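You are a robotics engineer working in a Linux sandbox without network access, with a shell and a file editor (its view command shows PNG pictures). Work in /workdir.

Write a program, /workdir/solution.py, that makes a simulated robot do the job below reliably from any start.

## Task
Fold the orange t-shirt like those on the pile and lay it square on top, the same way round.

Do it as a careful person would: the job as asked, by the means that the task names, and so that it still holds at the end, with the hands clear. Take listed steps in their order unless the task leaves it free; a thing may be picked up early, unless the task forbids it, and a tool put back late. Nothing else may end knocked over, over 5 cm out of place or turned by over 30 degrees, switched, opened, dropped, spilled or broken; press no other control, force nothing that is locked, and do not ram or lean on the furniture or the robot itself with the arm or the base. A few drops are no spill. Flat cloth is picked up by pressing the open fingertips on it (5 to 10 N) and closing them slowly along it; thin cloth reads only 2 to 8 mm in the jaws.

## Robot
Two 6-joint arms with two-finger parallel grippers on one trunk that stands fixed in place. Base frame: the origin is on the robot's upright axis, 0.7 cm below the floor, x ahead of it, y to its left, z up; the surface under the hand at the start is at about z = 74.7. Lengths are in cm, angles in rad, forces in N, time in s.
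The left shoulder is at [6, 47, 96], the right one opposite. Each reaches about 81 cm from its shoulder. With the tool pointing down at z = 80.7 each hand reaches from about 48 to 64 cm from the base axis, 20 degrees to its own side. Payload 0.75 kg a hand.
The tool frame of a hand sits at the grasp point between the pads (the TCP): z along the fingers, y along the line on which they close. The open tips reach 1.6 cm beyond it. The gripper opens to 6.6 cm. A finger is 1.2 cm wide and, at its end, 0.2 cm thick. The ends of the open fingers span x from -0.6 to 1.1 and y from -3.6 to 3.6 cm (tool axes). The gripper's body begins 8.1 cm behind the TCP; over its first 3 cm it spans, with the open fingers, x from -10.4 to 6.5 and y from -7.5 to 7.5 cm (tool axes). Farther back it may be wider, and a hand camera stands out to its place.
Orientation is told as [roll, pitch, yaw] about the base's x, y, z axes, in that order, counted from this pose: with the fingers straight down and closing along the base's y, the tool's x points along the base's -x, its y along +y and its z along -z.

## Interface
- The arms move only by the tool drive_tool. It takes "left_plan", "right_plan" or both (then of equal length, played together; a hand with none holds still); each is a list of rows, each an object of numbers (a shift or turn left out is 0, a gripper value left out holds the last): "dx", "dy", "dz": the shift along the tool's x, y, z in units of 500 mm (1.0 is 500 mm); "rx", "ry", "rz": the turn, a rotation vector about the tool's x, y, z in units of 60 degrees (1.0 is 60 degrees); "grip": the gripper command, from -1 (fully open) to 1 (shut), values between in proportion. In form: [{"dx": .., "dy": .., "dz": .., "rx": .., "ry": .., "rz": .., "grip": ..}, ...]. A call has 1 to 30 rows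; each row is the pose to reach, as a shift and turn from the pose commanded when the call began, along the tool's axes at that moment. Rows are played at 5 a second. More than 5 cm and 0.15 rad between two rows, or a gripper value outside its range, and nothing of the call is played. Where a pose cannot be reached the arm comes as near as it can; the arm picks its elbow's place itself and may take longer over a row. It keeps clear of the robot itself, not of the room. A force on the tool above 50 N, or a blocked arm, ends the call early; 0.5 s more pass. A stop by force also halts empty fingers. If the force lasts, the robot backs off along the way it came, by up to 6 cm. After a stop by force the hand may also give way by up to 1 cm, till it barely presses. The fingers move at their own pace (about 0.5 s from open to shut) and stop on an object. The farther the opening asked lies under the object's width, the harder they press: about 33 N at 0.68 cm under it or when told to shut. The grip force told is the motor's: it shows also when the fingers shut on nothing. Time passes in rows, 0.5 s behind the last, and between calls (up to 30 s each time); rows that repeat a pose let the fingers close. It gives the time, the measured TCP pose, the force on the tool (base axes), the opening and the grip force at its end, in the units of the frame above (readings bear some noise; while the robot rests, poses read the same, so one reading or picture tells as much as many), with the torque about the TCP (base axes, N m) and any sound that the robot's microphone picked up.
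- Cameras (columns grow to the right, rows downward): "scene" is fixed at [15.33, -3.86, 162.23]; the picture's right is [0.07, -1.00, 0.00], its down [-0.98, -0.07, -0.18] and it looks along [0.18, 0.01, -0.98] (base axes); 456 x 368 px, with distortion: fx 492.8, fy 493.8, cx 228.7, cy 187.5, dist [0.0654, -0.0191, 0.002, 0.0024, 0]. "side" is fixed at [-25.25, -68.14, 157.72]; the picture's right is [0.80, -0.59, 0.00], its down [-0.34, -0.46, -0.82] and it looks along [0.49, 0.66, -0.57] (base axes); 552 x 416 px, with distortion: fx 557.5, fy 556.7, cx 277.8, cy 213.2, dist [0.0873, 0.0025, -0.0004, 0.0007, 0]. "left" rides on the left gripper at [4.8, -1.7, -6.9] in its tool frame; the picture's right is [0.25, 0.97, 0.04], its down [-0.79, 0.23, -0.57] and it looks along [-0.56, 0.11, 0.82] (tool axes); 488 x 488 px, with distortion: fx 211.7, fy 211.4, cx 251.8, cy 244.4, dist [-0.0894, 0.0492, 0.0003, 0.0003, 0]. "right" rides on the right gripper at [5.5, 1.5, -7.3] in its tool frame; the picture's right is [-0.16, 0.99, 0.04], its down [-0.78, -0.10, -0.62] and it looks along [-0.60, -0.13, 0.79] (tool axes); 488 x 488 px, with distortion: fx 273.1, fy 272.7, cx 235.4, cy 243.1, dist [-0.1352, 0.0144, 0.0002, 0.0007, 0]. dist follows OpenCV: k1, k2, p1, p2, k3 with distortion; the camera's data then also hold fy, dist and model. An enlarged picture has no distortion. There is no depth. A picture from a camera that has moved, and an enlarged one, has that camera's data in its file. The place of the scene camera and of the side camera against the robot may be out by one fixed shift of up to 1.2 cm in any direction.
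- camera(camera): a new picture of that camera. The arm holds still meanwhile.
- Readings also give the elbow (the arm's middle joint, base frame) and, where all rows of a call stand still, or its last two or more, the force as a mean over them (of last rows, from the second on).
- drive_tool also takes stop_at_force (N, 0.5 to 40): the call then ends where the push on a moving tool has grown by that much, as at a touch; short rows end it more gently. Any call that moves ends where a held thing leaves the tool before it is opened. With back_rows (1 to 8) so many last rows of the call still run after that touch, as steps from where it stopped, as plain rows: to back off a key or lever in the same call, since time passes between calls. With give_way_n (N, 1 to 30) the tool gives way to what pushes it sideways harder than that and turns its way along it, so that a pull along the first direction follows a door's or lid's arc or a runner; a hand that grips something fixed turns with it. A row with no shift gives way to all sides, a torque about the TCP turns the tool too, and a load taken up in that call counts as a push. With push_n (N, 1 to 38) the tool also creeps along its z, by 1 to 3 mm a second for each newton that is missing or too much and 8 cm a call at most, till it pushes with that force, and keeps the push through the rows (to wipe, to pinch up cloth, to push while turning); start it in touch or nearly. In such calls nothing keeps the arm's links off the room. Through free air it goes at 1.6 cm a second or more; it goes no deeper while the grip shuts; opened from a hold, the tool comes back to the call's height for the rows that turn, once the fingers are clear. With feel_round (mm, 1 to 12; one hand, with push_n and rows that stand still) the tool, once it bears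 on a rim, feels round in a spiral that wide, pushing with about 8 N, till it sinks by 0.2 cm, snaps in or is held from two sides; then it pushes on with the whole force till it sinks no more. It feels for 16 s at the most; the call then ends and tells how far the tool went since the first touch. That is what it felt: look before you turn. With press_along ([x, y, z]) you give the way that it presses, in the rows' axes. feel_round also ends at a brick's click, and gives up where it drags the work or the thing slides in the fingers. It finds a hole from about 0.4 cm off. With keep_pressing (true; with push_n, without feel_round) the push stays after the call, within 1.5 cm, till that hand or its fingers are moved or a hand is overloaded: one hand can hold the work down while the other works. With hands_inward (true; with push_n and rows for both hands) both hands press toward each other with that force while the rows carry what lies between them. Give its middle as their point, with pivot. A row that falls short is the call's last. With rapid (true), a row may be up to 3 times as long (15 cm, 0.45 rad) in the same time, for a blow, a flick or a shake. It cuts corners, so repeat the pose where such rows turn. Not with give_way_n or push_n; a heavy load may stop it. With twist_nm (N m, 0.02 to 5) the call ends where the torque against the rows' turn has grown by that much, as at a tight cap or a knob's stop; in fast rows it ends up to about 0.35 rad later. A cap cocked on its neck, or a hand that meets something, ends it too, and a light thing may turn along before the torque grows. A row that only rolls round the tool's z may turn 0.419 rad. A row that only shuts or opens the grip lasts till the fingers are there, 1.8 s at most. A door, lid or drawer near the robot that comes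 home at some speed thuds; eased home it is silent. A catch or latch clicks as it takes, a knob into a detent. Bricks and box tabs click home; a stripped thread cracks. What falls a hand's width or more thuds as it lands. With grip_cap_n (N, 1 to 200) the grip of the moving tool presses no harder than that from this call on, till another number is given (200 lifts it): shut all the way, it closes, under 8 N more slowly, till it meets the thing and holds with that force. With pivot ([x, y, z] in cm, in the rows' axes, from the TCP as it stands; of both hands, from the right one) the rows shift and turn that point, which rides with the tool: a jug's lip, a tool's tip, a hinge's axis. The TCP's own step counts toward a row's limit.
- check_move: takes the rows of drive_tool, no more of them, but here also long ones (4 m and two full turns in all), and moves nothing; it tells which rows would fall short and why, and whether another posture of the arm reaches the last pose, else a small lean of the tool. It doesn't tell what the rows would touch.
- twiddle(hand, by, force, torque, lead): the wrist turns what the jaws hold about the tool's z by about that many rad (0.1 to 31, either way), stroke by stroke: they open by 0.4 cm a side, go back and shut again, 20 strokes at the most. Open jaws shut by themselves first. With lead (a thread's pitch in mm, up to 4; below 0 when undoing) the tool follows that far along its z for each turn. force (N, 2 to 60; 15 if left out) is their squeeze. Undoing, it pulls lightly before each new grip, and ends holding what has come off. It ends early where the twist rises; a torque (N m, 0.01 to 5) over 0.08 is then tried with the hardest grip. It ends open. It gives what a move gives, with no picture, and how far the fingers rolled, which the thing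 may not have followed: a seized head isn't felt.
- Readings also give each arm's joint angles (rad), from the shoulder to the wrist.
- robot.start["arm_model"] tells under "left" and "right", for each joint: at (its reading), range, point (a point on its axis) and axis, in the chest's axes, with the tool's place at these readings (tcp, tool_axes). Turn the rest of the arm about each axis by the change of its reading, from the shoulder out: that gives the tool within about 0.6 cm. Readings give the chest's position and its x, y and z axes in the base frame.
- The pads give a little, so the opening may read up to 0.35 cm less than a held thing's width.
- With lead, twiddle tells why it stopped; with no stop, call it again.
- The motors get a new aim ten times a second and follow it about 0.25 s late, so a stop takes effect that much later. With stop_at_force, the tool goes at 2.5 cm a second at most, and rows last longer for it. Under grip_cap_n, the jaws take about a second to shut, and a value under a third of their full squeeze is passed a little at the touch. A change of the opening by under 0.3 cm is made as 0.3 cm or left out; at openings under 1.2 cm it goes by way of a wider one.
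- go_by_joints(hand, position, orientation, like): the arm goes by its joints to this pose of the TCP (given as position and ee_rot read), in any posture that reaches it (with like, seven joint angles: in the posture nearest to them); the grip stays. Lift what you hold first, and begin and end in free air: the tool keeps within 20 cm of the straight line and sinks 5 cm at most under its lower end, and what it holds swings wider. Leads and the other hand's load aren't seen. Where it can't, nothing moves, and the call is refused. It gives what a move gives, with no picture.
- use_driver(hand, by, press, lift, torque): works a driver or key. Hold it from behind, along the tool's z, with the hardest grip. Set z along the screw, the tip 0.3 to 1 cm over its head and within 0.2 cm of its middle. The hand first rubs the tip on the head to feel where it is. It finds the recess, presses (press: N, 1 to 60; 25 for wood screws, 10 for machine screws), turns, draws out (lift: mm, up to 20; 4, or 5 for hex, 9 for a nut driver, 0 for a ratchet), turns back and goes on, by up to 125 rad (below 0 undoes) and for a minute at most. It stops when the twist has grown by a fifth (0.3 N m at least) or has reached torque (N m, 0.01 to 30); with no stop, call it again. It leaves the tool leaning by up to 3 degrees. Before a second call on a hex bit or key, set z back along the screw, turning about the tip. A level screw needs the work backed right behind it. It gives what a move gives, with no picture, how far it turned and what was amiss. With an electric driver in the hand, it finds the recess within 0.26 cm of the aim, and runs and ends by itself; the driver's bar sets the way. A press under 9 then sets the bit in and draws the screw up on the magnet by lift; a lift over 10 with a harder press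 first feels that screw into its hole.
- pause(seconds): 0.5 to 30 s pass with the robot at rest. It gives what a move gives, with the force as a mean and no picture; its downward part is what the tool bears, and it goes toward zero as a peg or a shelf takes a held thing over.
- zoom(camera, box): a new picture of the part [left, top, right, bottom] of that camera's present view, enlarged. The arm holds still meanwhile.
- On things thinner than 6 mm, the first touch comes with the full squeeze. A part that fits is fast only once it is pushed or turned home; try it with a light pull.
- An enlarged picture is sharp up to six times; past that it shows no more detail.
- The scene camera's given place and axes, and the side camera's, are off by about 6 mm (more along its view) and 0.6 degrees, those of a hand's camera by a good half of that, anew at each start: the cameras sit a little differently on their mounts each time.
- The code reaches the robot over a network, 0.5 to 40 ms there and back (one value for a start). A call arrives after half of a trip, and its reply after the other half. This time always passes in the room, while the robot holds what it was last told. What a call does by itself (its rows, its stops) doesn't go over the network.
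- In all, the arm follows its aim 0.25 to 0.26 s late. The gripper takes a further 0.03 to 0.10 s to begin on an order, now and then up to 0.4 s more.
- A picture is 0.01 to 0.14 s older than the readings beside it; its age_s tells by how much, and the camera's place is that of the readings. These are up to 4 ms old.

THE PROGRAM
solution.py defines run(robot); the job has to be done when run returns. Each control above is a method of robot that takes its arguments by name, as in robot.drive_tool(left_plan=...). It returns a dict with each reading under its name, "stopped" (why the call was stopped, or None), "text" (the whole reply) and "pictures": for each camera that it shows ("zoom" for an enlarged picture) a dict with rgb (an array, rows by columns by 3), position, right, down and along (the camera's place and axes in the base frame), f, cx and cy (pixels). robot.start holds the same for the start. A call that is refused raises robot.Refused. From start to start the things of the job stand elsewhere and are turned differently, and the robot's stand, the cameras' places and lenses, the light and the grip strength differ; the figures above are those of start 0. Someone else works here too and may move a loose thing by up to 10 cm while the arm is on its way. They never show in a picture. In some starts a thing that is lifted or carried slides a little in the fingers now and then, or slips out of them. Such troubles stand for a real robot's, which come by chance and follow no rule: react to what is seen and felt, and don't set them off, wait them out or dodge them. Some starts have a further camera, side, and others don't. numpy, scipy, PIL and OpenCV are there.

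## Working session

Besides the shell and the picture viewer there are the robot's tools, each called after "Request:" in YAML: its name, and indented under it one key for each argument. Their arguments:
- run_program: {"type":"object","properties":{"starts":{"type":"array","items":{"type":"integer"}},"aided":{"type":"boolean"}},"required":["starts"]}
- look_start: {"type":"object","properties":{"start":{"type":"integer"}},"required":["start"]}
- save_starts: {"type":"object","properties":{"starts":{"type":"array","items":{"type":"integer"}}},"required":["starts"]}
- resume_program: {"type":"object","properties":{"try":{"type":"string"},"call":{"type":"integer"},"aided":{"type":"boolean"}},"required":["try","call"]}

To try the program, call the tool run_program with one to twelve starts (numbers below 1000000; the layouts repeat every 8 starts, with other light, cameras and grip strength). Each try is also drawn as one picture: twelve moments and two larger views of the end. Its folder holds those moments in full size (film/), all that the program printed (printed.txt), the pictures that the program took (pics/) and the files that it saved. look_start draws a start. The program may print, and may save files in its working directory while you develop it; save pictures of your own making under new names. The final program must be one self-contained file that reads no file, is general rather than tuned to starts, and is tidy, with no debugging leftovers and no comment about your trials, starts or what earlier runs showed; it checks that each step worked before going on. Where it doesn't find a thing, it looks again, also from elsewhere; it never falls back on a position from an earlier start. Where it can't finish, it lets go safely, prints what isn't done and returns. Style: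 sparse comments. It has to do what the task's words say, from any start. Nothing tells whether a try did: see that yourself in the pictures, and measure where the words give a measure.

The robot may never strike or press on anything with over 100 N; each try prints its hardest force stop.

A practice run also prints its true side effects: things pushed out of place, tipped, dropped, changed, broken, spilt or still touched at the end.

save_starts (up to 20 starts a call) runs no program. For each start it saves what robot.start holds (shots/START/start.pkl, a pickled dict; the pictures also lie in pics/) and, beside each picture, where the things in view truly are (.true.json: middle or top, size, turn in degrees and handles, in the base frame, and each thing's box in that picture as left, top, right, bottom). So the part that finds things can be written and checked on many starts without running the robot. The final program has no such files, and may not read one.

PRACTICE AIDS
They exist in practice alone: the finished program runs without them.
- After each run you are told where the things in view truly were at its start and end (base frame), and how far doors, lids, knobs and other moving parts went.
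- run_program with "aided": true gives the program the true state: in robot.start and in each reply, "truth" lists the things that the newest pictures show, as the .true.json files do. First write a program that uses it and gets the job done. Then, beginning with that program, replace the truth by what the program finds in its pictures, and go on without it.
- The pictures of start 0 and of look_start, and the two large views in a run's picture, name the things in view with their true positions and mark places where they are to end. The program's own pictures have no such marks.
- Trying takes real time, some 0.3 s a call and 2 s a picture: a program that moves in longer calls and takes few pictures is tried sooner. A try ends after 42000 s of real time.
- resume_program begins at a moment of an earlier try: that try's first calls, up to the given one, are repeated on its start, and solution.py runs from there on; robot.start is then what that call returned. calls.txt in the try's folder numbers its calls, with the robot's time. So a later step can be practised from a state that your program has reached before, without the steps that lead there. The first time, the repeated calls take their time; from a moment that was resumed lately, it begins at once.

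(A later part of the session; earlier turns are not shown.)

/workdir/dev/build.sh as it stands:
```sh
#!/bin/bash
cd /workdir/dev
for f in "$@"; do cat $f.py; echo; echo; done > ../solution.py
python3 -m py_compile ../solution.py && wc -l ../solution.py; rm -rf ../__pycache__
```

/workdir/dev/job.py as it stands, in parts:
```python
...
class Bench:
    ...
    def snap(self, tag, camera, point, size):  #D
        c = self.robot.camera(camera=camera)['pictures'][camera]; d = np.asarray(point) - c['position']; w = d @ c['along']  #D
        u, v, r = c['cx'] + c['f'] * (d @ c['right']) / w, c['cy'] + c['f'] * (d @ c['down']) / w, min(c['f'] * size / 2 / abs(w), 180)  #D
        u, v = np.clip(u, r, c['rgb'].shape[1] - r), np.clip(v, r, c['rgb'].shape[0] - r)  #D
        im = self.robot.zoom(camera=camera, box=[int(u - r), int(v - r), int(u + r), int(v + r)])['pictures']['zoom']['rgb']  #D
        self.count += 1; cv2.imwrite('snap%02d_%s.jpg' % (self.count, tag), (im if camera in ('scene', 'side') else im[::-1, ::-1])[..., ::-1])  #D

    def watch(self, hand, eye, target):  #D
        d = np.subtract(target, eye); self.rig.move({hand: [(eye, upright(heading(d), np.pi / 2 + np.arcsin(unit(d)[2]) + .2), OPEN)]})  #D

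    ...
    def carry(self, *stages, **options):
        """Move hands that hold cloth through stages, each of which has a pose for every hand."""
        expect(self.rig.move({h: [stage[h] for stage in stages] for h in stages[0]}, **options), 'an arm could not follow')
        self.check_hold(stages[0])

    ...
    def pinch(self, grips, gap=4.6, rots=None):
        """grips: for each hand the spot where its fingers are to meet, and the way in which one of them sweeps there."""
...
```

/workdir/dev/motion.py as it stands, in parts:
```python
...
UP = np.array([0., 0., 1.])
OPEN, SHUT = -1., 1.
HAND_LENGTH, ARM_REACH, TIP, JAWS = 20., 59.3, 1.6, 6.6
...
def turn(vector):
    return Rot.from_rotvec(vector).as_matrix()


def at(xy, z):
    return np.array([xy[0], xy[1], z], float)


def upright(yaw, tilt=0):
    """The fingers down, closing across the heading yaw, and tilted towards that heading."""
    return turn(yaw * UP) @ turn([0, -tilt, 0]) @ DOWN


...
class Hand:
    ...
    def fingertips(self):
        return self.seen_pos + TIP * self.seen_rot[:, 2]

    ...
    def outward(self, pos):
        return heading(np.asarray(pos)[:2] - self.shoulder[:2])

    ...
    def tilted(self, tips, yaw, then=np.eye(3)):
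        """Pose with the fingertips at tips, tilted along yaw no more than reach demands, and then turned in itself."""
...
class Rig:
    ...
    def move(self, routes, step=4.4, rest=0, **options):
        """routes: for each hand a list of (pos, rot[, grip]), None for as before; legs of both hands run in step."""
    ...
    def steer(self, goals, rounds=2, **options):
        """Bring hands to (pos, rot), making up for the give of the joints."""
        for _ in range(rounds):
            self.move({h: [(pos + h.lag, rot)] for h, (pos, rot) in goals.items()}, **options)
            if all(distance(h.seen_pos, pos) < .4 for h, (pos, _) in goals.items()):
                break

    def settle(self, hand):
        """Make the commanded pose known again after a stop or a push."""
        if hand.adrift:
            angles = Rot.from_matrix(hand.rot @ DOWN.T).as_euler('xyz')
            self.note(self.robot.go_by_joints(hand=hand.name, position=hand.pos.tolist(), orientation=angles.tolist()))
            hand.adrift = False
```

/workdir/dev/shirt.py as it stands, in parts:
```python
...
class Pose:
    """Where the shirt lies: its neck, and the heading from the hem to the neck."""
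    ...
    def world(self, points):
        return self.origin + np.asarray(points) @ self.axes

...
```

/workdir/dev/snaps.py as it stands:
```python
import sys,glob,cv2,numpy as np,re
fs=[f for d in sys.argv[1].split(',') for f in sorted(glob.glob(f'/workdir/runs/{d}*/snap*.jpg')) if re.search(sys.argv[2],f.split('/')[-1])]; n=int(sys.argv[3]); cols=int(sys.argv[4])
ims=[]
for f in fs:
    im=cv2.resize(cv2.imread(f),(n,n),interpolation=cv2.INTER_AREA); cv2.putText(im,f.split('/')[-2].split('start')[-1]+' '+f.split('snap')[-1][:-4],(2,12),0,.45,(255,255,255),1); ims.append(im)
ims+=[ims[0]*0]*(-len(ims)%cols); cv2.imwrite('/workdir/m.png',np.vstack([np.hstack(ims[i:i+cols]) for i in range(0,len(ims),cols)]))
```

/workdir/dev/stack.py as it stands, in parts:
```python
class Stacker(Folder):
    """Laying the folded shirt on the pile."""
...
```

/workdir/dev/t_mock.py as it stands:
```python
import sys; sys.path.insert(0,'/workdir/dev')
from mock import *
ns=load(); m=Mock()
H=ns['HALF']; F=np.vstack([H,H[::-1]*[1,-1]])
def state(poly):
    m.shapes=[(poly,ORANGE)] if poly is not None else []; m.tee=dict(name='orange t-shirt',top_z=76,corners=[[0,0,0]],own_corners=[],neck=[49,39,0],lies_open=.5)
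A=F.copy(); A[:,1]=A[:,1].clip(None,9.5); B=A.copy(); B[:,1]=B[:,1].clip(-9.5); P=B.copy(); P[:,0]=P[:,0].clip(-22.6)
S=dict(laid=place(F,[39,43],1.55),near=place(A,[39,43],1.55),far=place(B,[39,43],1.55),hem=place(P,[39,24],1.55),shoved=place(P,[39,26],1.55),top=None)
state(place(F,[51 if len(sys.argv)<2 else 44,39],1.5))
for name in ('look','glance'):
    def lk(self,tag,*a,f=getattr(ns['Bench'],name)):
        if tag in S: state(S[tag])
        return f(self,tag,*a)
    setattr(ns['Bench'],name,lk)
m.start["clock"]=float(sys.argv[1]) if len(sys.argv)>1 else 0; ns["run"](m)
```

View /workdir/m.png

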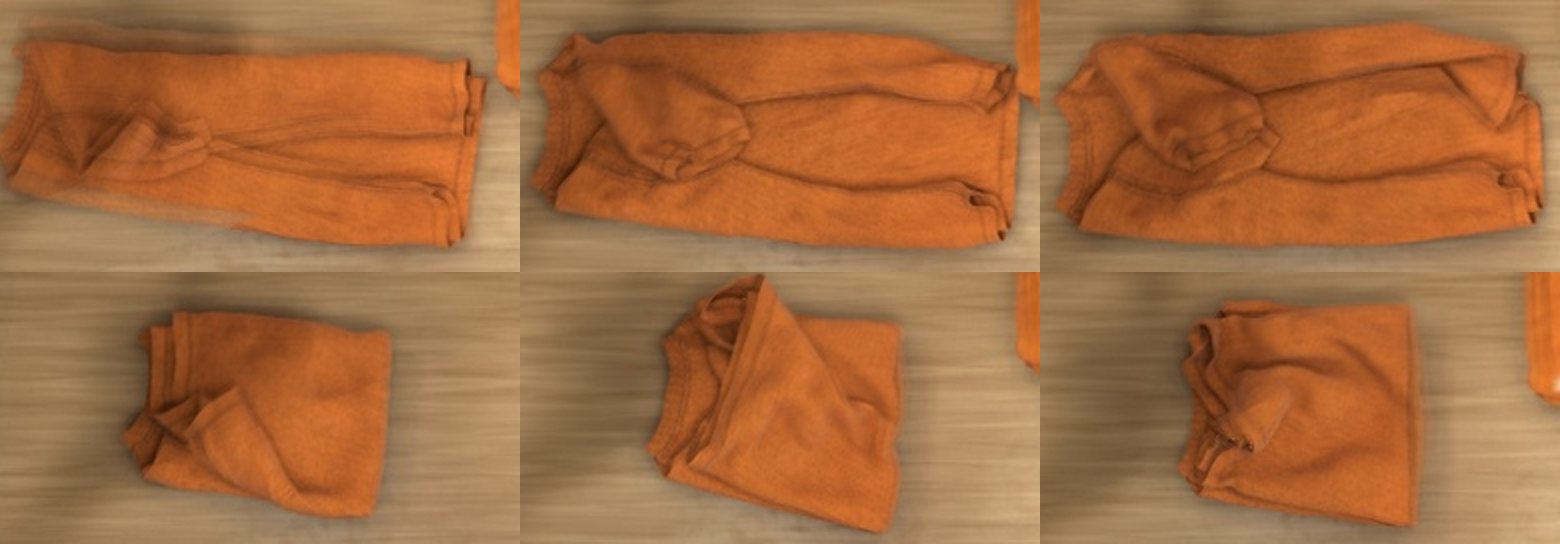

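```bash
cd /workdir && grep -n "" runs/015_start21/calls.txt | sed -n '1,2p;150,172p' | cut -c1-100; grep -B12 -A3 "LOOK 16" runs/015_start21/log.txt | cut -c1-60 | tail -8; ls runs/015_start21/pics | head -5
cat > dev/exp6.py <<'E'
def main(robot):
    job = Stacker(robot); L, R = job.hands; rig = job.rig; job.z = z = 73.85; rig.floor = z - .6
    for h in job.hands: rig.settle(h)
    crease = Pose(42.27, 2.57, np.radians(87.4)); way = crease.axes[0]; w3 = at(way, 0)
    job.watch(L, (44, 42, 92), (42, 5, 84))
    def see(tag):
        job.snap(V + tag, 'left', at(R.fingertips, (R.fingertips[2] + z) / 2 + 2), 34)
    roll = np.pi / 2
    def hanging(xy, height): return {R: R.tilted(at(xy, z + height), crease.angle - np.pi, turn(-roll * UP))}
    if V == 'a':
        rot = upright(crease.angle, 1.05) @ turn(roll * UP)
        pos = at(crease.origin, z) - 2 * w3 - (TIP * rot[:, 2] - 3.6 * rot[:, 1] * np.sign(rot[2, 1]))
        rig.move({R: [(pos + 26 * UP, upright(R.outward(pos) - .6)), (pos + 22 * UP, rot, OPEN), (pos + 4 * UP, rot)]})
        rig.steer({R: (pos + UP, rot)})
        rig.move({R: [(R.pos - UP, None)]}, step=.3)
        rig.move({R: [(R.pos + 4.2 * w3 - .3 * UP, None), (R.pos + 3.7 * w3, None, SHUT)]}, step=.8, rest=2)
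        see('shut'); start = R.fingertips[:2]
        for d, h in ((4, 8), (10, 15), (13, 22), (8, 29)):
            job.carry(hanging(start + d * way, h), step=2); see('h%d' % h)
    if V == 'b':
        spot = crease.world([4.5, 0])
        rot = upright(crease.angle, .3) @ turn(roll * UP)
        job.pinch({R: (spot, way)}, 6.5, {R: rot})
        see('shut'); start = R.fingertips[:2]
        for d, h in ((3, 8), (7, 15), (9, 22), (4, 29)):
            job.carry(hanging(start + d * way, h), step=2); see('h%d' % h)
    if V == 'c':
        spot = crease.world([4, -1.2])
        rot = upright(crease.angle - np.pi / 2, .8) @ turn([-.13, 0, 0])
        job.pinch({R: (spot, way)}, 6.5, {R: rot})
        see('shut'); start = R.pos
        for d, h in ((3, 8), (7, 15), (9, 22), (4, 29)):
            job.carry({R: (start + d * w3 + h * UP, upright(crease.angle - np.pi / 2, .8))}, step=2); see('h%d' % h)
    job.carry({R: (R.pos + [0, -12, 3], None)}, step=2.5, rest=4); see('end'); job.snap(V + 'end', 'scene', R.fingertips - 10 * UP, 34)
E
```

```text
1:1 2.6 s drive_tool
2:2 3.4 s go_by_joints
150:150 173.9 s zoom
151:151 175.1 s drive_tool
152:152 175.1 s zoom
153:153 175.1 s zoom
154:154 175.1 s zoom
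155:155 175.1 s zoom
156:156 176.3 s drive_tool
157:157 176.3 s zoom
158:158 176.3 s zoom
159:159 176.3 s zoom
160:160 176.3 s zoom
161:161 181.3 s drive_tool
162:162 182.1 s drive_tool
163:163 190.4 s drive_tool
164:164 196.9 s drive_tool
165:165 198.0 s drive_tool
166:166 199.8 s drive_tool
167:167 203.4 s drive_tool
168:168 204.1 s go_by_joints
169:169 204.9 s go_by_joints
170:170 204.9 s zoom
171:171 204.9 s zoom
172:172 205.0 s zoom
  l t338.2 (1s) cmd [ 37.5  20.  120. ] err [ 0.2  0.2 -0.7]
  r t338.2 (1s) cmd [ 37.5 -20.  120. ] err [ 0.3  0.1 -0.6]
  l t339.4 (1s) cmd [ 41.  19. 120.] err [ 0.2  0.1 -0.4] F 
  r t339.4 (1s) cmd [ 41. -19. 120.] err [ 0.4  0.3 -1.2] F 
LOOK 16 hem area 445 [[48.9, 24.0, 78.0], [40.5, 22.5, 75.3]
packet [42.75 13.26] 87.40737512322814 size 22.3 20.8 fill 0
 [-10.5 -10.5 -10.5 -10.4 -10.9 -10.8 -10.8 -10.9]] [[ 11.  
 [-10.7 -10.6 -10.4 -10.3 -10.  -10.3 -10.5 -10.5]] [[30.7, 
215_zoom.json
215_zoom.png
219_zoom.json
219_zoom.png
220_zoom.json
```

```bash
cd /workdir && grep " 339.[0-9] s" runs/015_start21/calls.txt; cd dev; cat > b6.sh <<'E'
#!/bin/bash
cd /workdir/dev; echo "V = '$1'" > var.py; ./build.sh motion vision scene shirt job unfold fold stack shim var ${2:-exp6}
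E
chmod +x b6.sh; sed -i 's/np.arcsin(unit(d)\[2\]) + .2)/np.arcsin(unit(d)[2]) + .45)/' job.py; python3 - <<'E'
import numpy as np
# where tool z and the fingertips fall in the left camera's picture
along=np.array([-.56,.11,.82]);down=np.array([-.79,.23,-.57]);c=np.array([4.8,-1.7,-6.9])
for n,d in (('z',np.array([0,0,1.])),('tips',np.array([0,0,1.6])-c),('z+25 toward -x',np.array([-.42,0,.9])),('z-15',np.array([.26,0,.96]))): print(n,244+211*(d@down)/(d@along))
E
```

```text
348 339.4 s drive_tool
349 339.5 s zoom
350 339.5 s zoom
351 339.5 s zoom
352 339.5 s zoom
z 97.32926829268291
tips 229.8118842051803
z+25 toward -x 204.71393341553636
z-15 -3.5040523690773284
```

```bash
cd /workdir/dev; sed -i 's/np.arcsin(unit(d)\[2\]) + .45)/np.arcsin(unit(d)[2]) - .1)/' job.py; sed -i 's/job.watch(L, (44, 42, 92), (42, 5, 84))/job.watch(L, (58, 34, 90), (42, 5, 85))/' exp6.py; for v in a b c; do ./b6.sh $v; python3 t_mock.py; tail -2 /tmp/mock/log.txt; done; ./b6.sh a
```

```text
1247 ../solution.py
  r t20.6 (0s) cmd [ 42.1   1.  106.8] err [-0. -0.  0.] F [0. 0. 0.] gap 0.40 
real 1.8716464042663574
1247 ../solution.py
  r t18.1 (0s) cmd [ 42.6  -2.4 106.9] err [-0.  -0.3  1.1] F [0. 0. 0.] gap 0.40 
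real 1.8145315647125244
1247 ../solution.py
  r t18.3 (0s) cmd [ 42.3  -1.7 107.3] err [-0.3 -0.   0.3] F [0. 0. 0.] gap 0.40 
real 1.8568618297576904
1247 ../solution.py
```

Request:
resume_program:
  try: "015_start21"
  call: 352
  aided: true

```text
start 21: the program ran to its end; ended at 363 s after 27 calls; force stops 0; side effects: class tee is still touched; picture: runs/016_start21/film.png
truly, at the start (base frame, cm): orange t-shirt middle [46.9, 9.9, 76.9], its own corners (two of the hem, then the upper outer ends) [[41.6, 13.6, 74.0], [47.7, 13.1, 75.9], [52.3, 3.9, 73.9], [41.3, 17.0, 73.9]], the middle of its top edge [58.8, 10.7, 74.0], 20% lying open; folded orange t-shirt middle [53.8, -19.8, 78.7]; folded orange t-shirt middle [53.7, -20.4, 76.7]; folded orange t-shirt middle [54.3, -19.7, 74.8]
truly, at the end (base frame, cm): orange t-shirt middle [43.4, 1.2, 93.0], its own corners (two of the hem, then the upper outer ends) [[52.1, 4.9, 84.9], [43.8, 5.4, 82.6], [46.0, 1.7, 93.8], [44.0, 5.6, 91.0]], the middle of its top edge [46.8, 5.0, 81.5], 12% lying open; folded orange t-shirt middle [53.9, -19.8, 78.6]; folded orange t-shirt middle [53.7, -20.3, 76.7]; folded orange t-shirt middle [54.3, -19.7, 74.7]
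```

```bash
/workdir/dev/b6.sh b
```

```text
1247 ../solution.py
```

Request:
resume_program:
  try: "015_start21"
  call: 352
  aided: true

```text
start 21: the program ran to its end; ended at 360 s after 26 calls; force stops 0; side effects: class tee is still touched; picture: runs/017_start21/film.png
truly, at the start (base frame, cm): orange t-shirt middle [46.9, 9.9, 76.9], its own corners (two of the hem, then the upper outer ends) [[41.6, 13.6, 74.0], [47.7, 13.1, 75.9], [52.3, 3.9, 73.9], [41.3, 17.0, 73.9]], the middle of its top edge [58.8, 10.7, 74.0], 20% lying open; folded orange t-shirt middle [53.8, -19.8, 78.7]; folded orange t-shirt middle [53.7, -20.4, 76.7]; folded orange t-shirt middle [54.3, -19.7, 74.8]
truly, at the end (base frame, cm): orange t-shirt middle [42.7, -0.8, 97.1], its own corners (two of the hem, then the upper outer ends) [[51.5, 1.2, 86.6], [42.7, 5.5, 89.1], [45.3, 0.1, 98.5], [42.2, 4.0, 97.0]], the middle of its top edge [44.2, 6.8, 86.9], 14% lying open; folded orange t-shirt middle [54.0, -20.0, 78.7]; folded orange t-shirt middle [53.7, -20.4, 76.7]; folded orange t-shirt middle [54.3, -19.7, 74.8]
```

```bash
/workdir/dev/b6.sh c
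```

```text
1247 ../solution.py
```

Request:
resume_program:
  try: "015_start21"
  call: 352
  aided: true

```text
start 21: the program ran to its end; ended at 361 s after 26 calls; force stops 0; side effects: class tee is still touched; picture: runs/018_start21/film.png
truly, at the start (base frame, cm): orange t-shirt middle [46.9, 9.9, 76.9], its own corners (two of the hem, then the upper outer ends) [[41.6, 13.6, 74.0], [47.7, 13.1, 75.9], [52.3, 3.9, 73.9], [41.3, 17.0, 73.9]], the middle of its top edge [58.8, 10.7, 74.0], 20% lying open; folded orange t-shirt middle [53.8, -19.8, 78.7]; folded orange t-shirt middle [53.7, -20.4, 76.7]; folded orange t-shirt middle [54.3, -19.7, 74.8]
truly, at the end (base frame, cm): orange t-shirt middle [44.1, -1.9, 93.0], its own corners (two of the hem, then the upper outer ends) [[53.1, 1.0, 84.9], [39.1, 2.0, 78.2], [46.3, -1.9, 93.6], [45.9, 2.1, 90.8]], the middle of its top edge [46.7, 0.6, 81.5], 11% lying open; folded orange t-shirt middle [54.0, -20.0, 78.7]; folded orange t-shirt middle [53.7, -20.4, 76.7]; folded orange t-shirt middle [54.3, -19.7, 74.8]
```

```bash
cd /workdir/dev; for r in 016 017 018; do grep -v "^  l" ../runs/${r}_start21/log.txt | tail -9 | cut -c1-120; done; python3 snaps.py 016,017,018 . 250 7
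```

```text
  r t350.7 (2s) cmd [42.9  1.3 79.7] err [-0.8 -0.3 -1.1] F [-7.2 -4.9  4.3] gap 6.58 
  r t352.1 (4s) cmd [42.9  1.3 78.7] err [-0.7 -0.2 -1. ] F [-5.9 -3.4  5.4] gap 6.58 
  r t354.5 (21s) cmd [43.   5.  78.7] err [-0.3 -0.4 -1.6] F [ 3.3  2.8 -0.1] gap 0.55 
  r t355.9 (16s) cmd [42.9  9.1 83.2] err [-0.3 -0.5 -1.5] F [ -8.9 -10.8   1.4] gap 0.53 
  r t357.4 (16s) cmd [43.1 14.6 89.8] err [-0.3 -0.7 -3.3] F [-3.2 -3.8 -2.2] gap 0.53 
  r t359.1 (21s) cmd [42.6 17.7 96.6] err [-0.1 -0.4 -4.2] F [ 5.5  8.7 -3.6] gap 0.51 
  r t360.7 (13s) cmd [ 42.4  12.8 103.8] err [-0.1  0.2 -3.9] F [ 3.1  4.5 -3.5] gap 0.51 
  r t363.0 (18s) cmd [ 42.4   0.8 106.8] err [ 0.1  0.4 -2.5] F [6.8 9.3 0.9] gap 0.51 
real 861.9001128673553
  r t349.9 (6s) cmd [42.4  4.1 77.4] err [-0.2 -0.8 -1.3] F [ -8.8 -11.2   2.2] gap 6.58 
  r t352.1 (23s) cmd [42.6  5.6 75.3] err [-0. -0. -0.] F [ -9.5 -12.6   4.4] gap 1.08 {'push_n': 6}
  ! None ['right hand out of reach, approached as far as the arm can: row 8 (row 8: joint 2 at its end (1 is at the shou
  r t353.6 (22s) cmd [42.7  8.2 83.2] err [-0.8  0.5 -1.9] F [10.6 14.6 -3.5] gap 0.46 
  r t355.0 (27s) cmd [42.9 11.9 90. ] err [-1.   0.5 -2.2] F [ 9.9 13.  -2.7] gap 0.46 
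  r t356.4 (24s) cmd [43.  13.7 96.7] err [-0.9  0.5 -2.6] F [ 6.7  8.8 -2.6] gap 0.46 
  r t357.9 (25s) cmd [ 42.8   8.8 103.9] err [-0.6  0.7 -2.7] F [ 0.5 -0.1 -4.6] gap 0.46 
  r t360.3 (31s) cmd [ 42.8  -3.2 106.9] err [-0.2  0.7 -1.4] F [8.4 7.4 0.2] gap 0.46 
real 183.92028307914734
  r t349.0 (14s) cmd [42.   3.9 76.7] err [ 0.3 -0.9 -0.6] F [-3.6 -9.3  6.2] gap 6.56 
  r t349.7 (12s) cmd [41.8  3.9 76.2] err [ 0.5 -0.8 -0.1] F [ -4.3 -10.4  10. ] gap 6.58 
  r t352.2 (34s) cmd [41.6  7.1 76.2] err [ 1.  -0.7  0. ] F [ -3.3 -10.8  11.9] gap 0.40 {'push_n': 6}
  r t353.8 (17s) cmd [42.2 10.2 83.7] err [-0.3 -0.7 -1.2] F [ -5.  -14.3   1.7] gap 0.40 
  r t355.4 (17s) cmd [42.4 14.2 90.7] err [-0.3 -0.7 -3.2] F [-0.8 -3.3 -2.2] gap 0.37 
  r t356.8 (14s) cmd [42.5 16.2 97.7] err [-0.1 -0.5 -3.5] F [-0.9 -2.7 -3. ] gap 0.37 
  r t358.5 (18s) cmd [ 42.3  11.2 104.7] err [-0.4  0.3 -3.4] F [ 0.8  2.5 -4.4] gap 0.37 
  r t360.9 (20s) cmd [ 42.3  -0.8 107.7] err [-0.3  0.5 -2. ] F [ 3.5  9.4 -1.1] gap 0.37 
real 172.26796746253967
```

View /workdir/m.png

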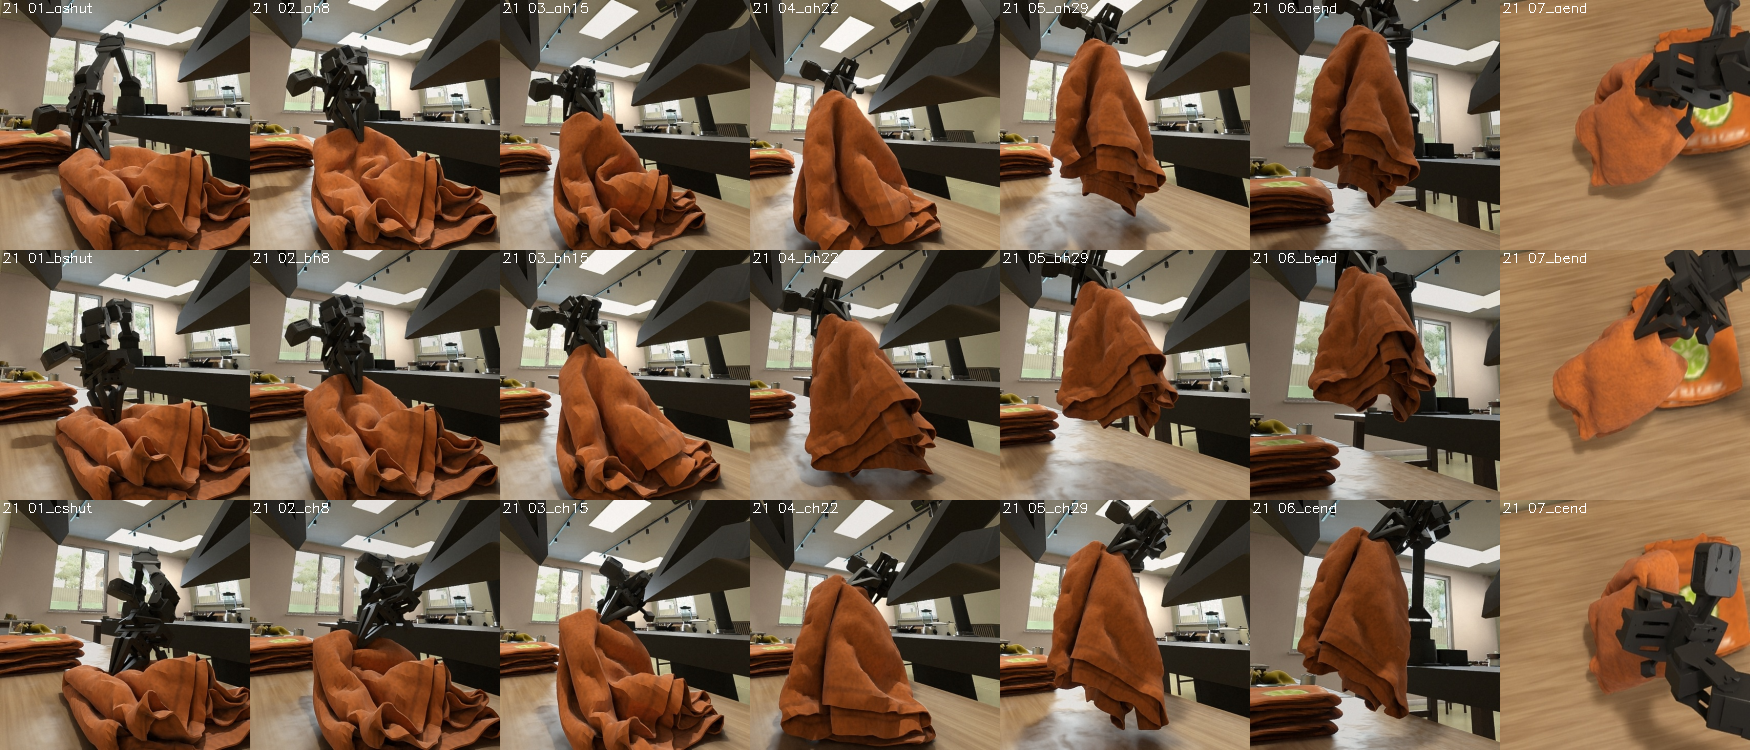

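```bash
cd /workdir; python3 -c "
import cv2,numpy as np,glob
ims=[cv2.imread(f'runs/{r}_start21/film.png') for r in ('016','017','018')]; print(ims[0].shape)
f=[cv2.imread(sorted(glob.glob(f'runs/{r}_start21/film/*'))[-1]) for r in ('016','017','018')]; print(f[0].shape)
cv2.imwrite('m.png',ims[1])"
```

```text
(1000, 1280, 3)
(400, 640, 3)
```

View /workdir/m.png

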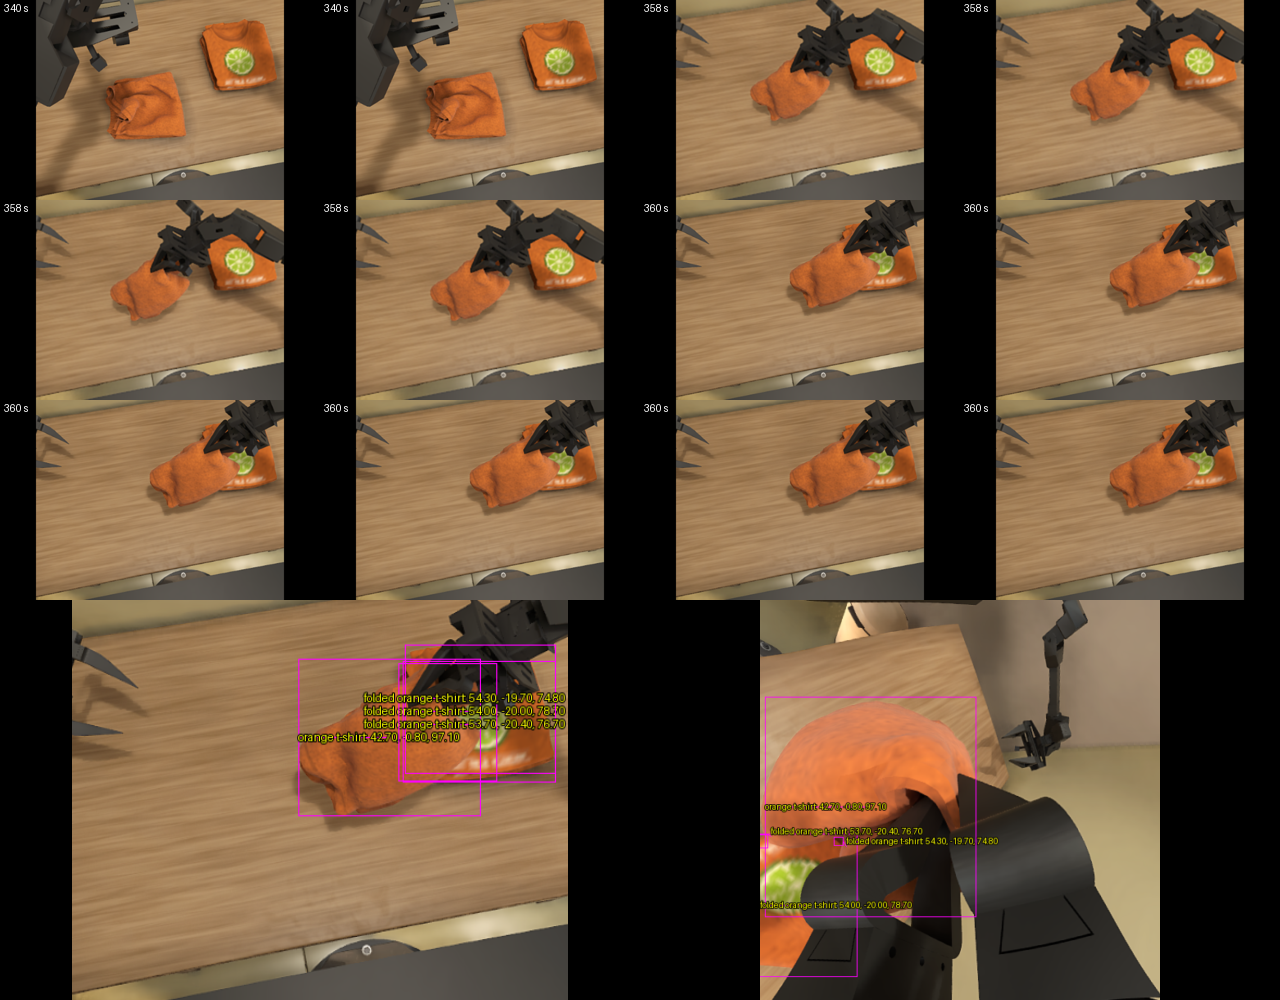

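```bash
cd /workdir; grep -h -i "span" runs/007_start2[0-3]/log.txt | head -40 | tr '\n' ';' | cut -c1-1500; echo; grep -B12 "^fold side" -A10 runs/015_start21/log.txt | grep "^  [lr]\|fold" | cut -c1-100 | sed -n '9,23p;30,42p'
```

```text
span 41.5 reached 41.2;span 45.0 reached 44.2;span 48.5 reached 46.7;span 52.0 reached 48.3;span 41.5 reached 40.2;span 45.0 reached 42.0;span 41.5 reached 40.7;span 45.0 reached 44.0;span 48.5 reached 46.2;span 52.0 reached 48.3;span 41.5 reached 41.2;span 45.0 reached 44.3;span 48.5 reached 47.2;span 52.0 reached 49.5;span 55.5 reached 51.5;span 41.5 reached 40.9;span 45.0 reached 44.6;span 48.5 reached 47.8;span 52.0 reached 50.8;span 55.5 reached 53.1;span 56.0 reached 53.2;span 41.5 reached 40.2;span 45.0 reached 43.3;span 48.5 reached 45.2;span 41.5 reached 40.7;span 45.0 reached 43.9;span 48.5 reached 46.7;span 52.0 reached 48.6;span 41.5 reached 41.0;span 45.0 reached 44.4;span 48.5 reached 47.7;span 52.0 reached 49.7;span 55.5 reached 51.3;

  l t244.0 (11s) cmd [22.  31.3 80.4] err [0.1 0.  0.4] F [ 0.6 -0.6  3. ] gap 0.33 
  r t244.0 (11s) cmd [28.   0.6 80.5] err [ 0.  -0.8 -2.3] F [ 5.3  9.1 -3.3] gap 0.26 
fold side 1 [[-13.0, 22.01293677952358], [-44.6, 12.6]] (10.2, 8.4) [[40.54890528335113, 29.35874905
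  l t245.9 (17s) cmd [29.2 29.4 86.7] err [-0.5  0.3 -0.2] F [-5.2  2.5 -0.4] gap 0.33 
  r t245.9 (17s) cmd [31.  -1.4 82.4] err [-0.5 -0.4 -2.3] F [ 4.8 10.3 -3.4] gap 0.26 
  l t246.9 (8s) cmd [29.8 29.1 87.2] err [-0.4  0.3 -0.3] F [-4.8  2.6 -1. ] gap 0.33 
  r t246.9 (8s) cmd [31.5 -1.8 82.4] err [-0.5 -0.4 -2.4] F [ 4.2  9.6 -2.2] gap 0.26 
  l t249.2 (21s) cmd [41.  29.1 77.7] err [-0.8  0.2 -0.2] F [-6.4  2.   2.2] gap 0.33 
  r t249.2 (21s) cmd [35.1 -1.8 79.7] err [-0.7 -0.5 -1.4] F [-7.  -8.2  1.7] gap 0.26 
  l t250.1 (9s) cmd [41.3 29.2 77.6] err [-0.6  0.2 -0.2] F [-6.3  2.2  1.7] gap 0.33 
  r t250.1 (9s) cmd [35.3 -1.7 78.8] err [-0.8 -0.5 -1.4] F [-5.9 -8.3  1.3] gap 0.26 
  l t251.8 (13s) cmd [45.8 29.2 78.6] err [-0.8  0.2 -0.5] F [-6.5  2.1  1.7] gap 2.53 
  r t251.8 (13s) cmd [39.8 -1.7 79.8] err [-0.6 -0.5 -1.5] F [-7.9 -9.6  1.5] gap 2.46 
  l t267.9 (5s) cmd [63.6 30.4 79.1] err [-0.5  0.2 -1.2] F [-6.1  0.9  2.1] gap 4.55 
  r t267.9 (5s) cmd [54.9 -4.4 78.9] err [-0.4 -0.1 -0.7] F [2.1 2.2 2.4] gap 4.51 
fold side -1 [[-13.000000000000002, -21.299999999999994], [-45.1, -13.299999999999999]] (np.float64(
  l t274.5 (27s) cmd [49.4 29.4 89. ] err [-0.3  0.1 -3. ] F [ 9.  -2.7 -2.2] gap 0.24 
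  r t274.5 (27s) cmd [48.7 -1.8 80.8] err [-0.1 -0.3 -1.9] F [-11.9 -12.2   1.4] gap 0.18 
  l t275.4 (8s) cmd [50.  29.6 90.5] err [-0.9 -0.  -3.5] F [-0.3  0.3 -3.9] gap 0.24 
  r t275.4 (8s) cmd [49.6 -2.2 81.9] err [-0.4  0.  -2.1] F [-3.2 -3.5  1.4] gap 0.18 
  l t277.6 (16s) cmd [39.7 29.7 81.6] err [-0.4  0.1 -2.4] F [ 6.  -1.7 -2.9] gap 0.24 
  r t277.6 (16s) cmd [46.6 -2.5 79.7] err [ 0.1 -0.2 -1.7] F [4.2 4.6 1.3] gap 0.18 
  l t278.5 (8s) cmd [39.2 29.5 80.6] err [-0.1  0.1 -1.8] F [1.8 0.  1.3] gap 0.24 
  r t278.5 (8s) cmd [46.2 -2.3 79.2] err [-0.1 -0.5 -2.2] F [-5.  -5.5  0.2] gap 0.18 
  l t280.2 (14s) cmd [34.7 29.5 81.6] err [-0.2  0.1 -2.3] F [ 5.2 -2.1 -3.5] gap 2.53 
  r t280.2 (14s) cmd [41.7 -2.3 80.2] err [-0.2 -0.4 -3. ] F [10.1 10.9 -3.7] gap 2.49 
```

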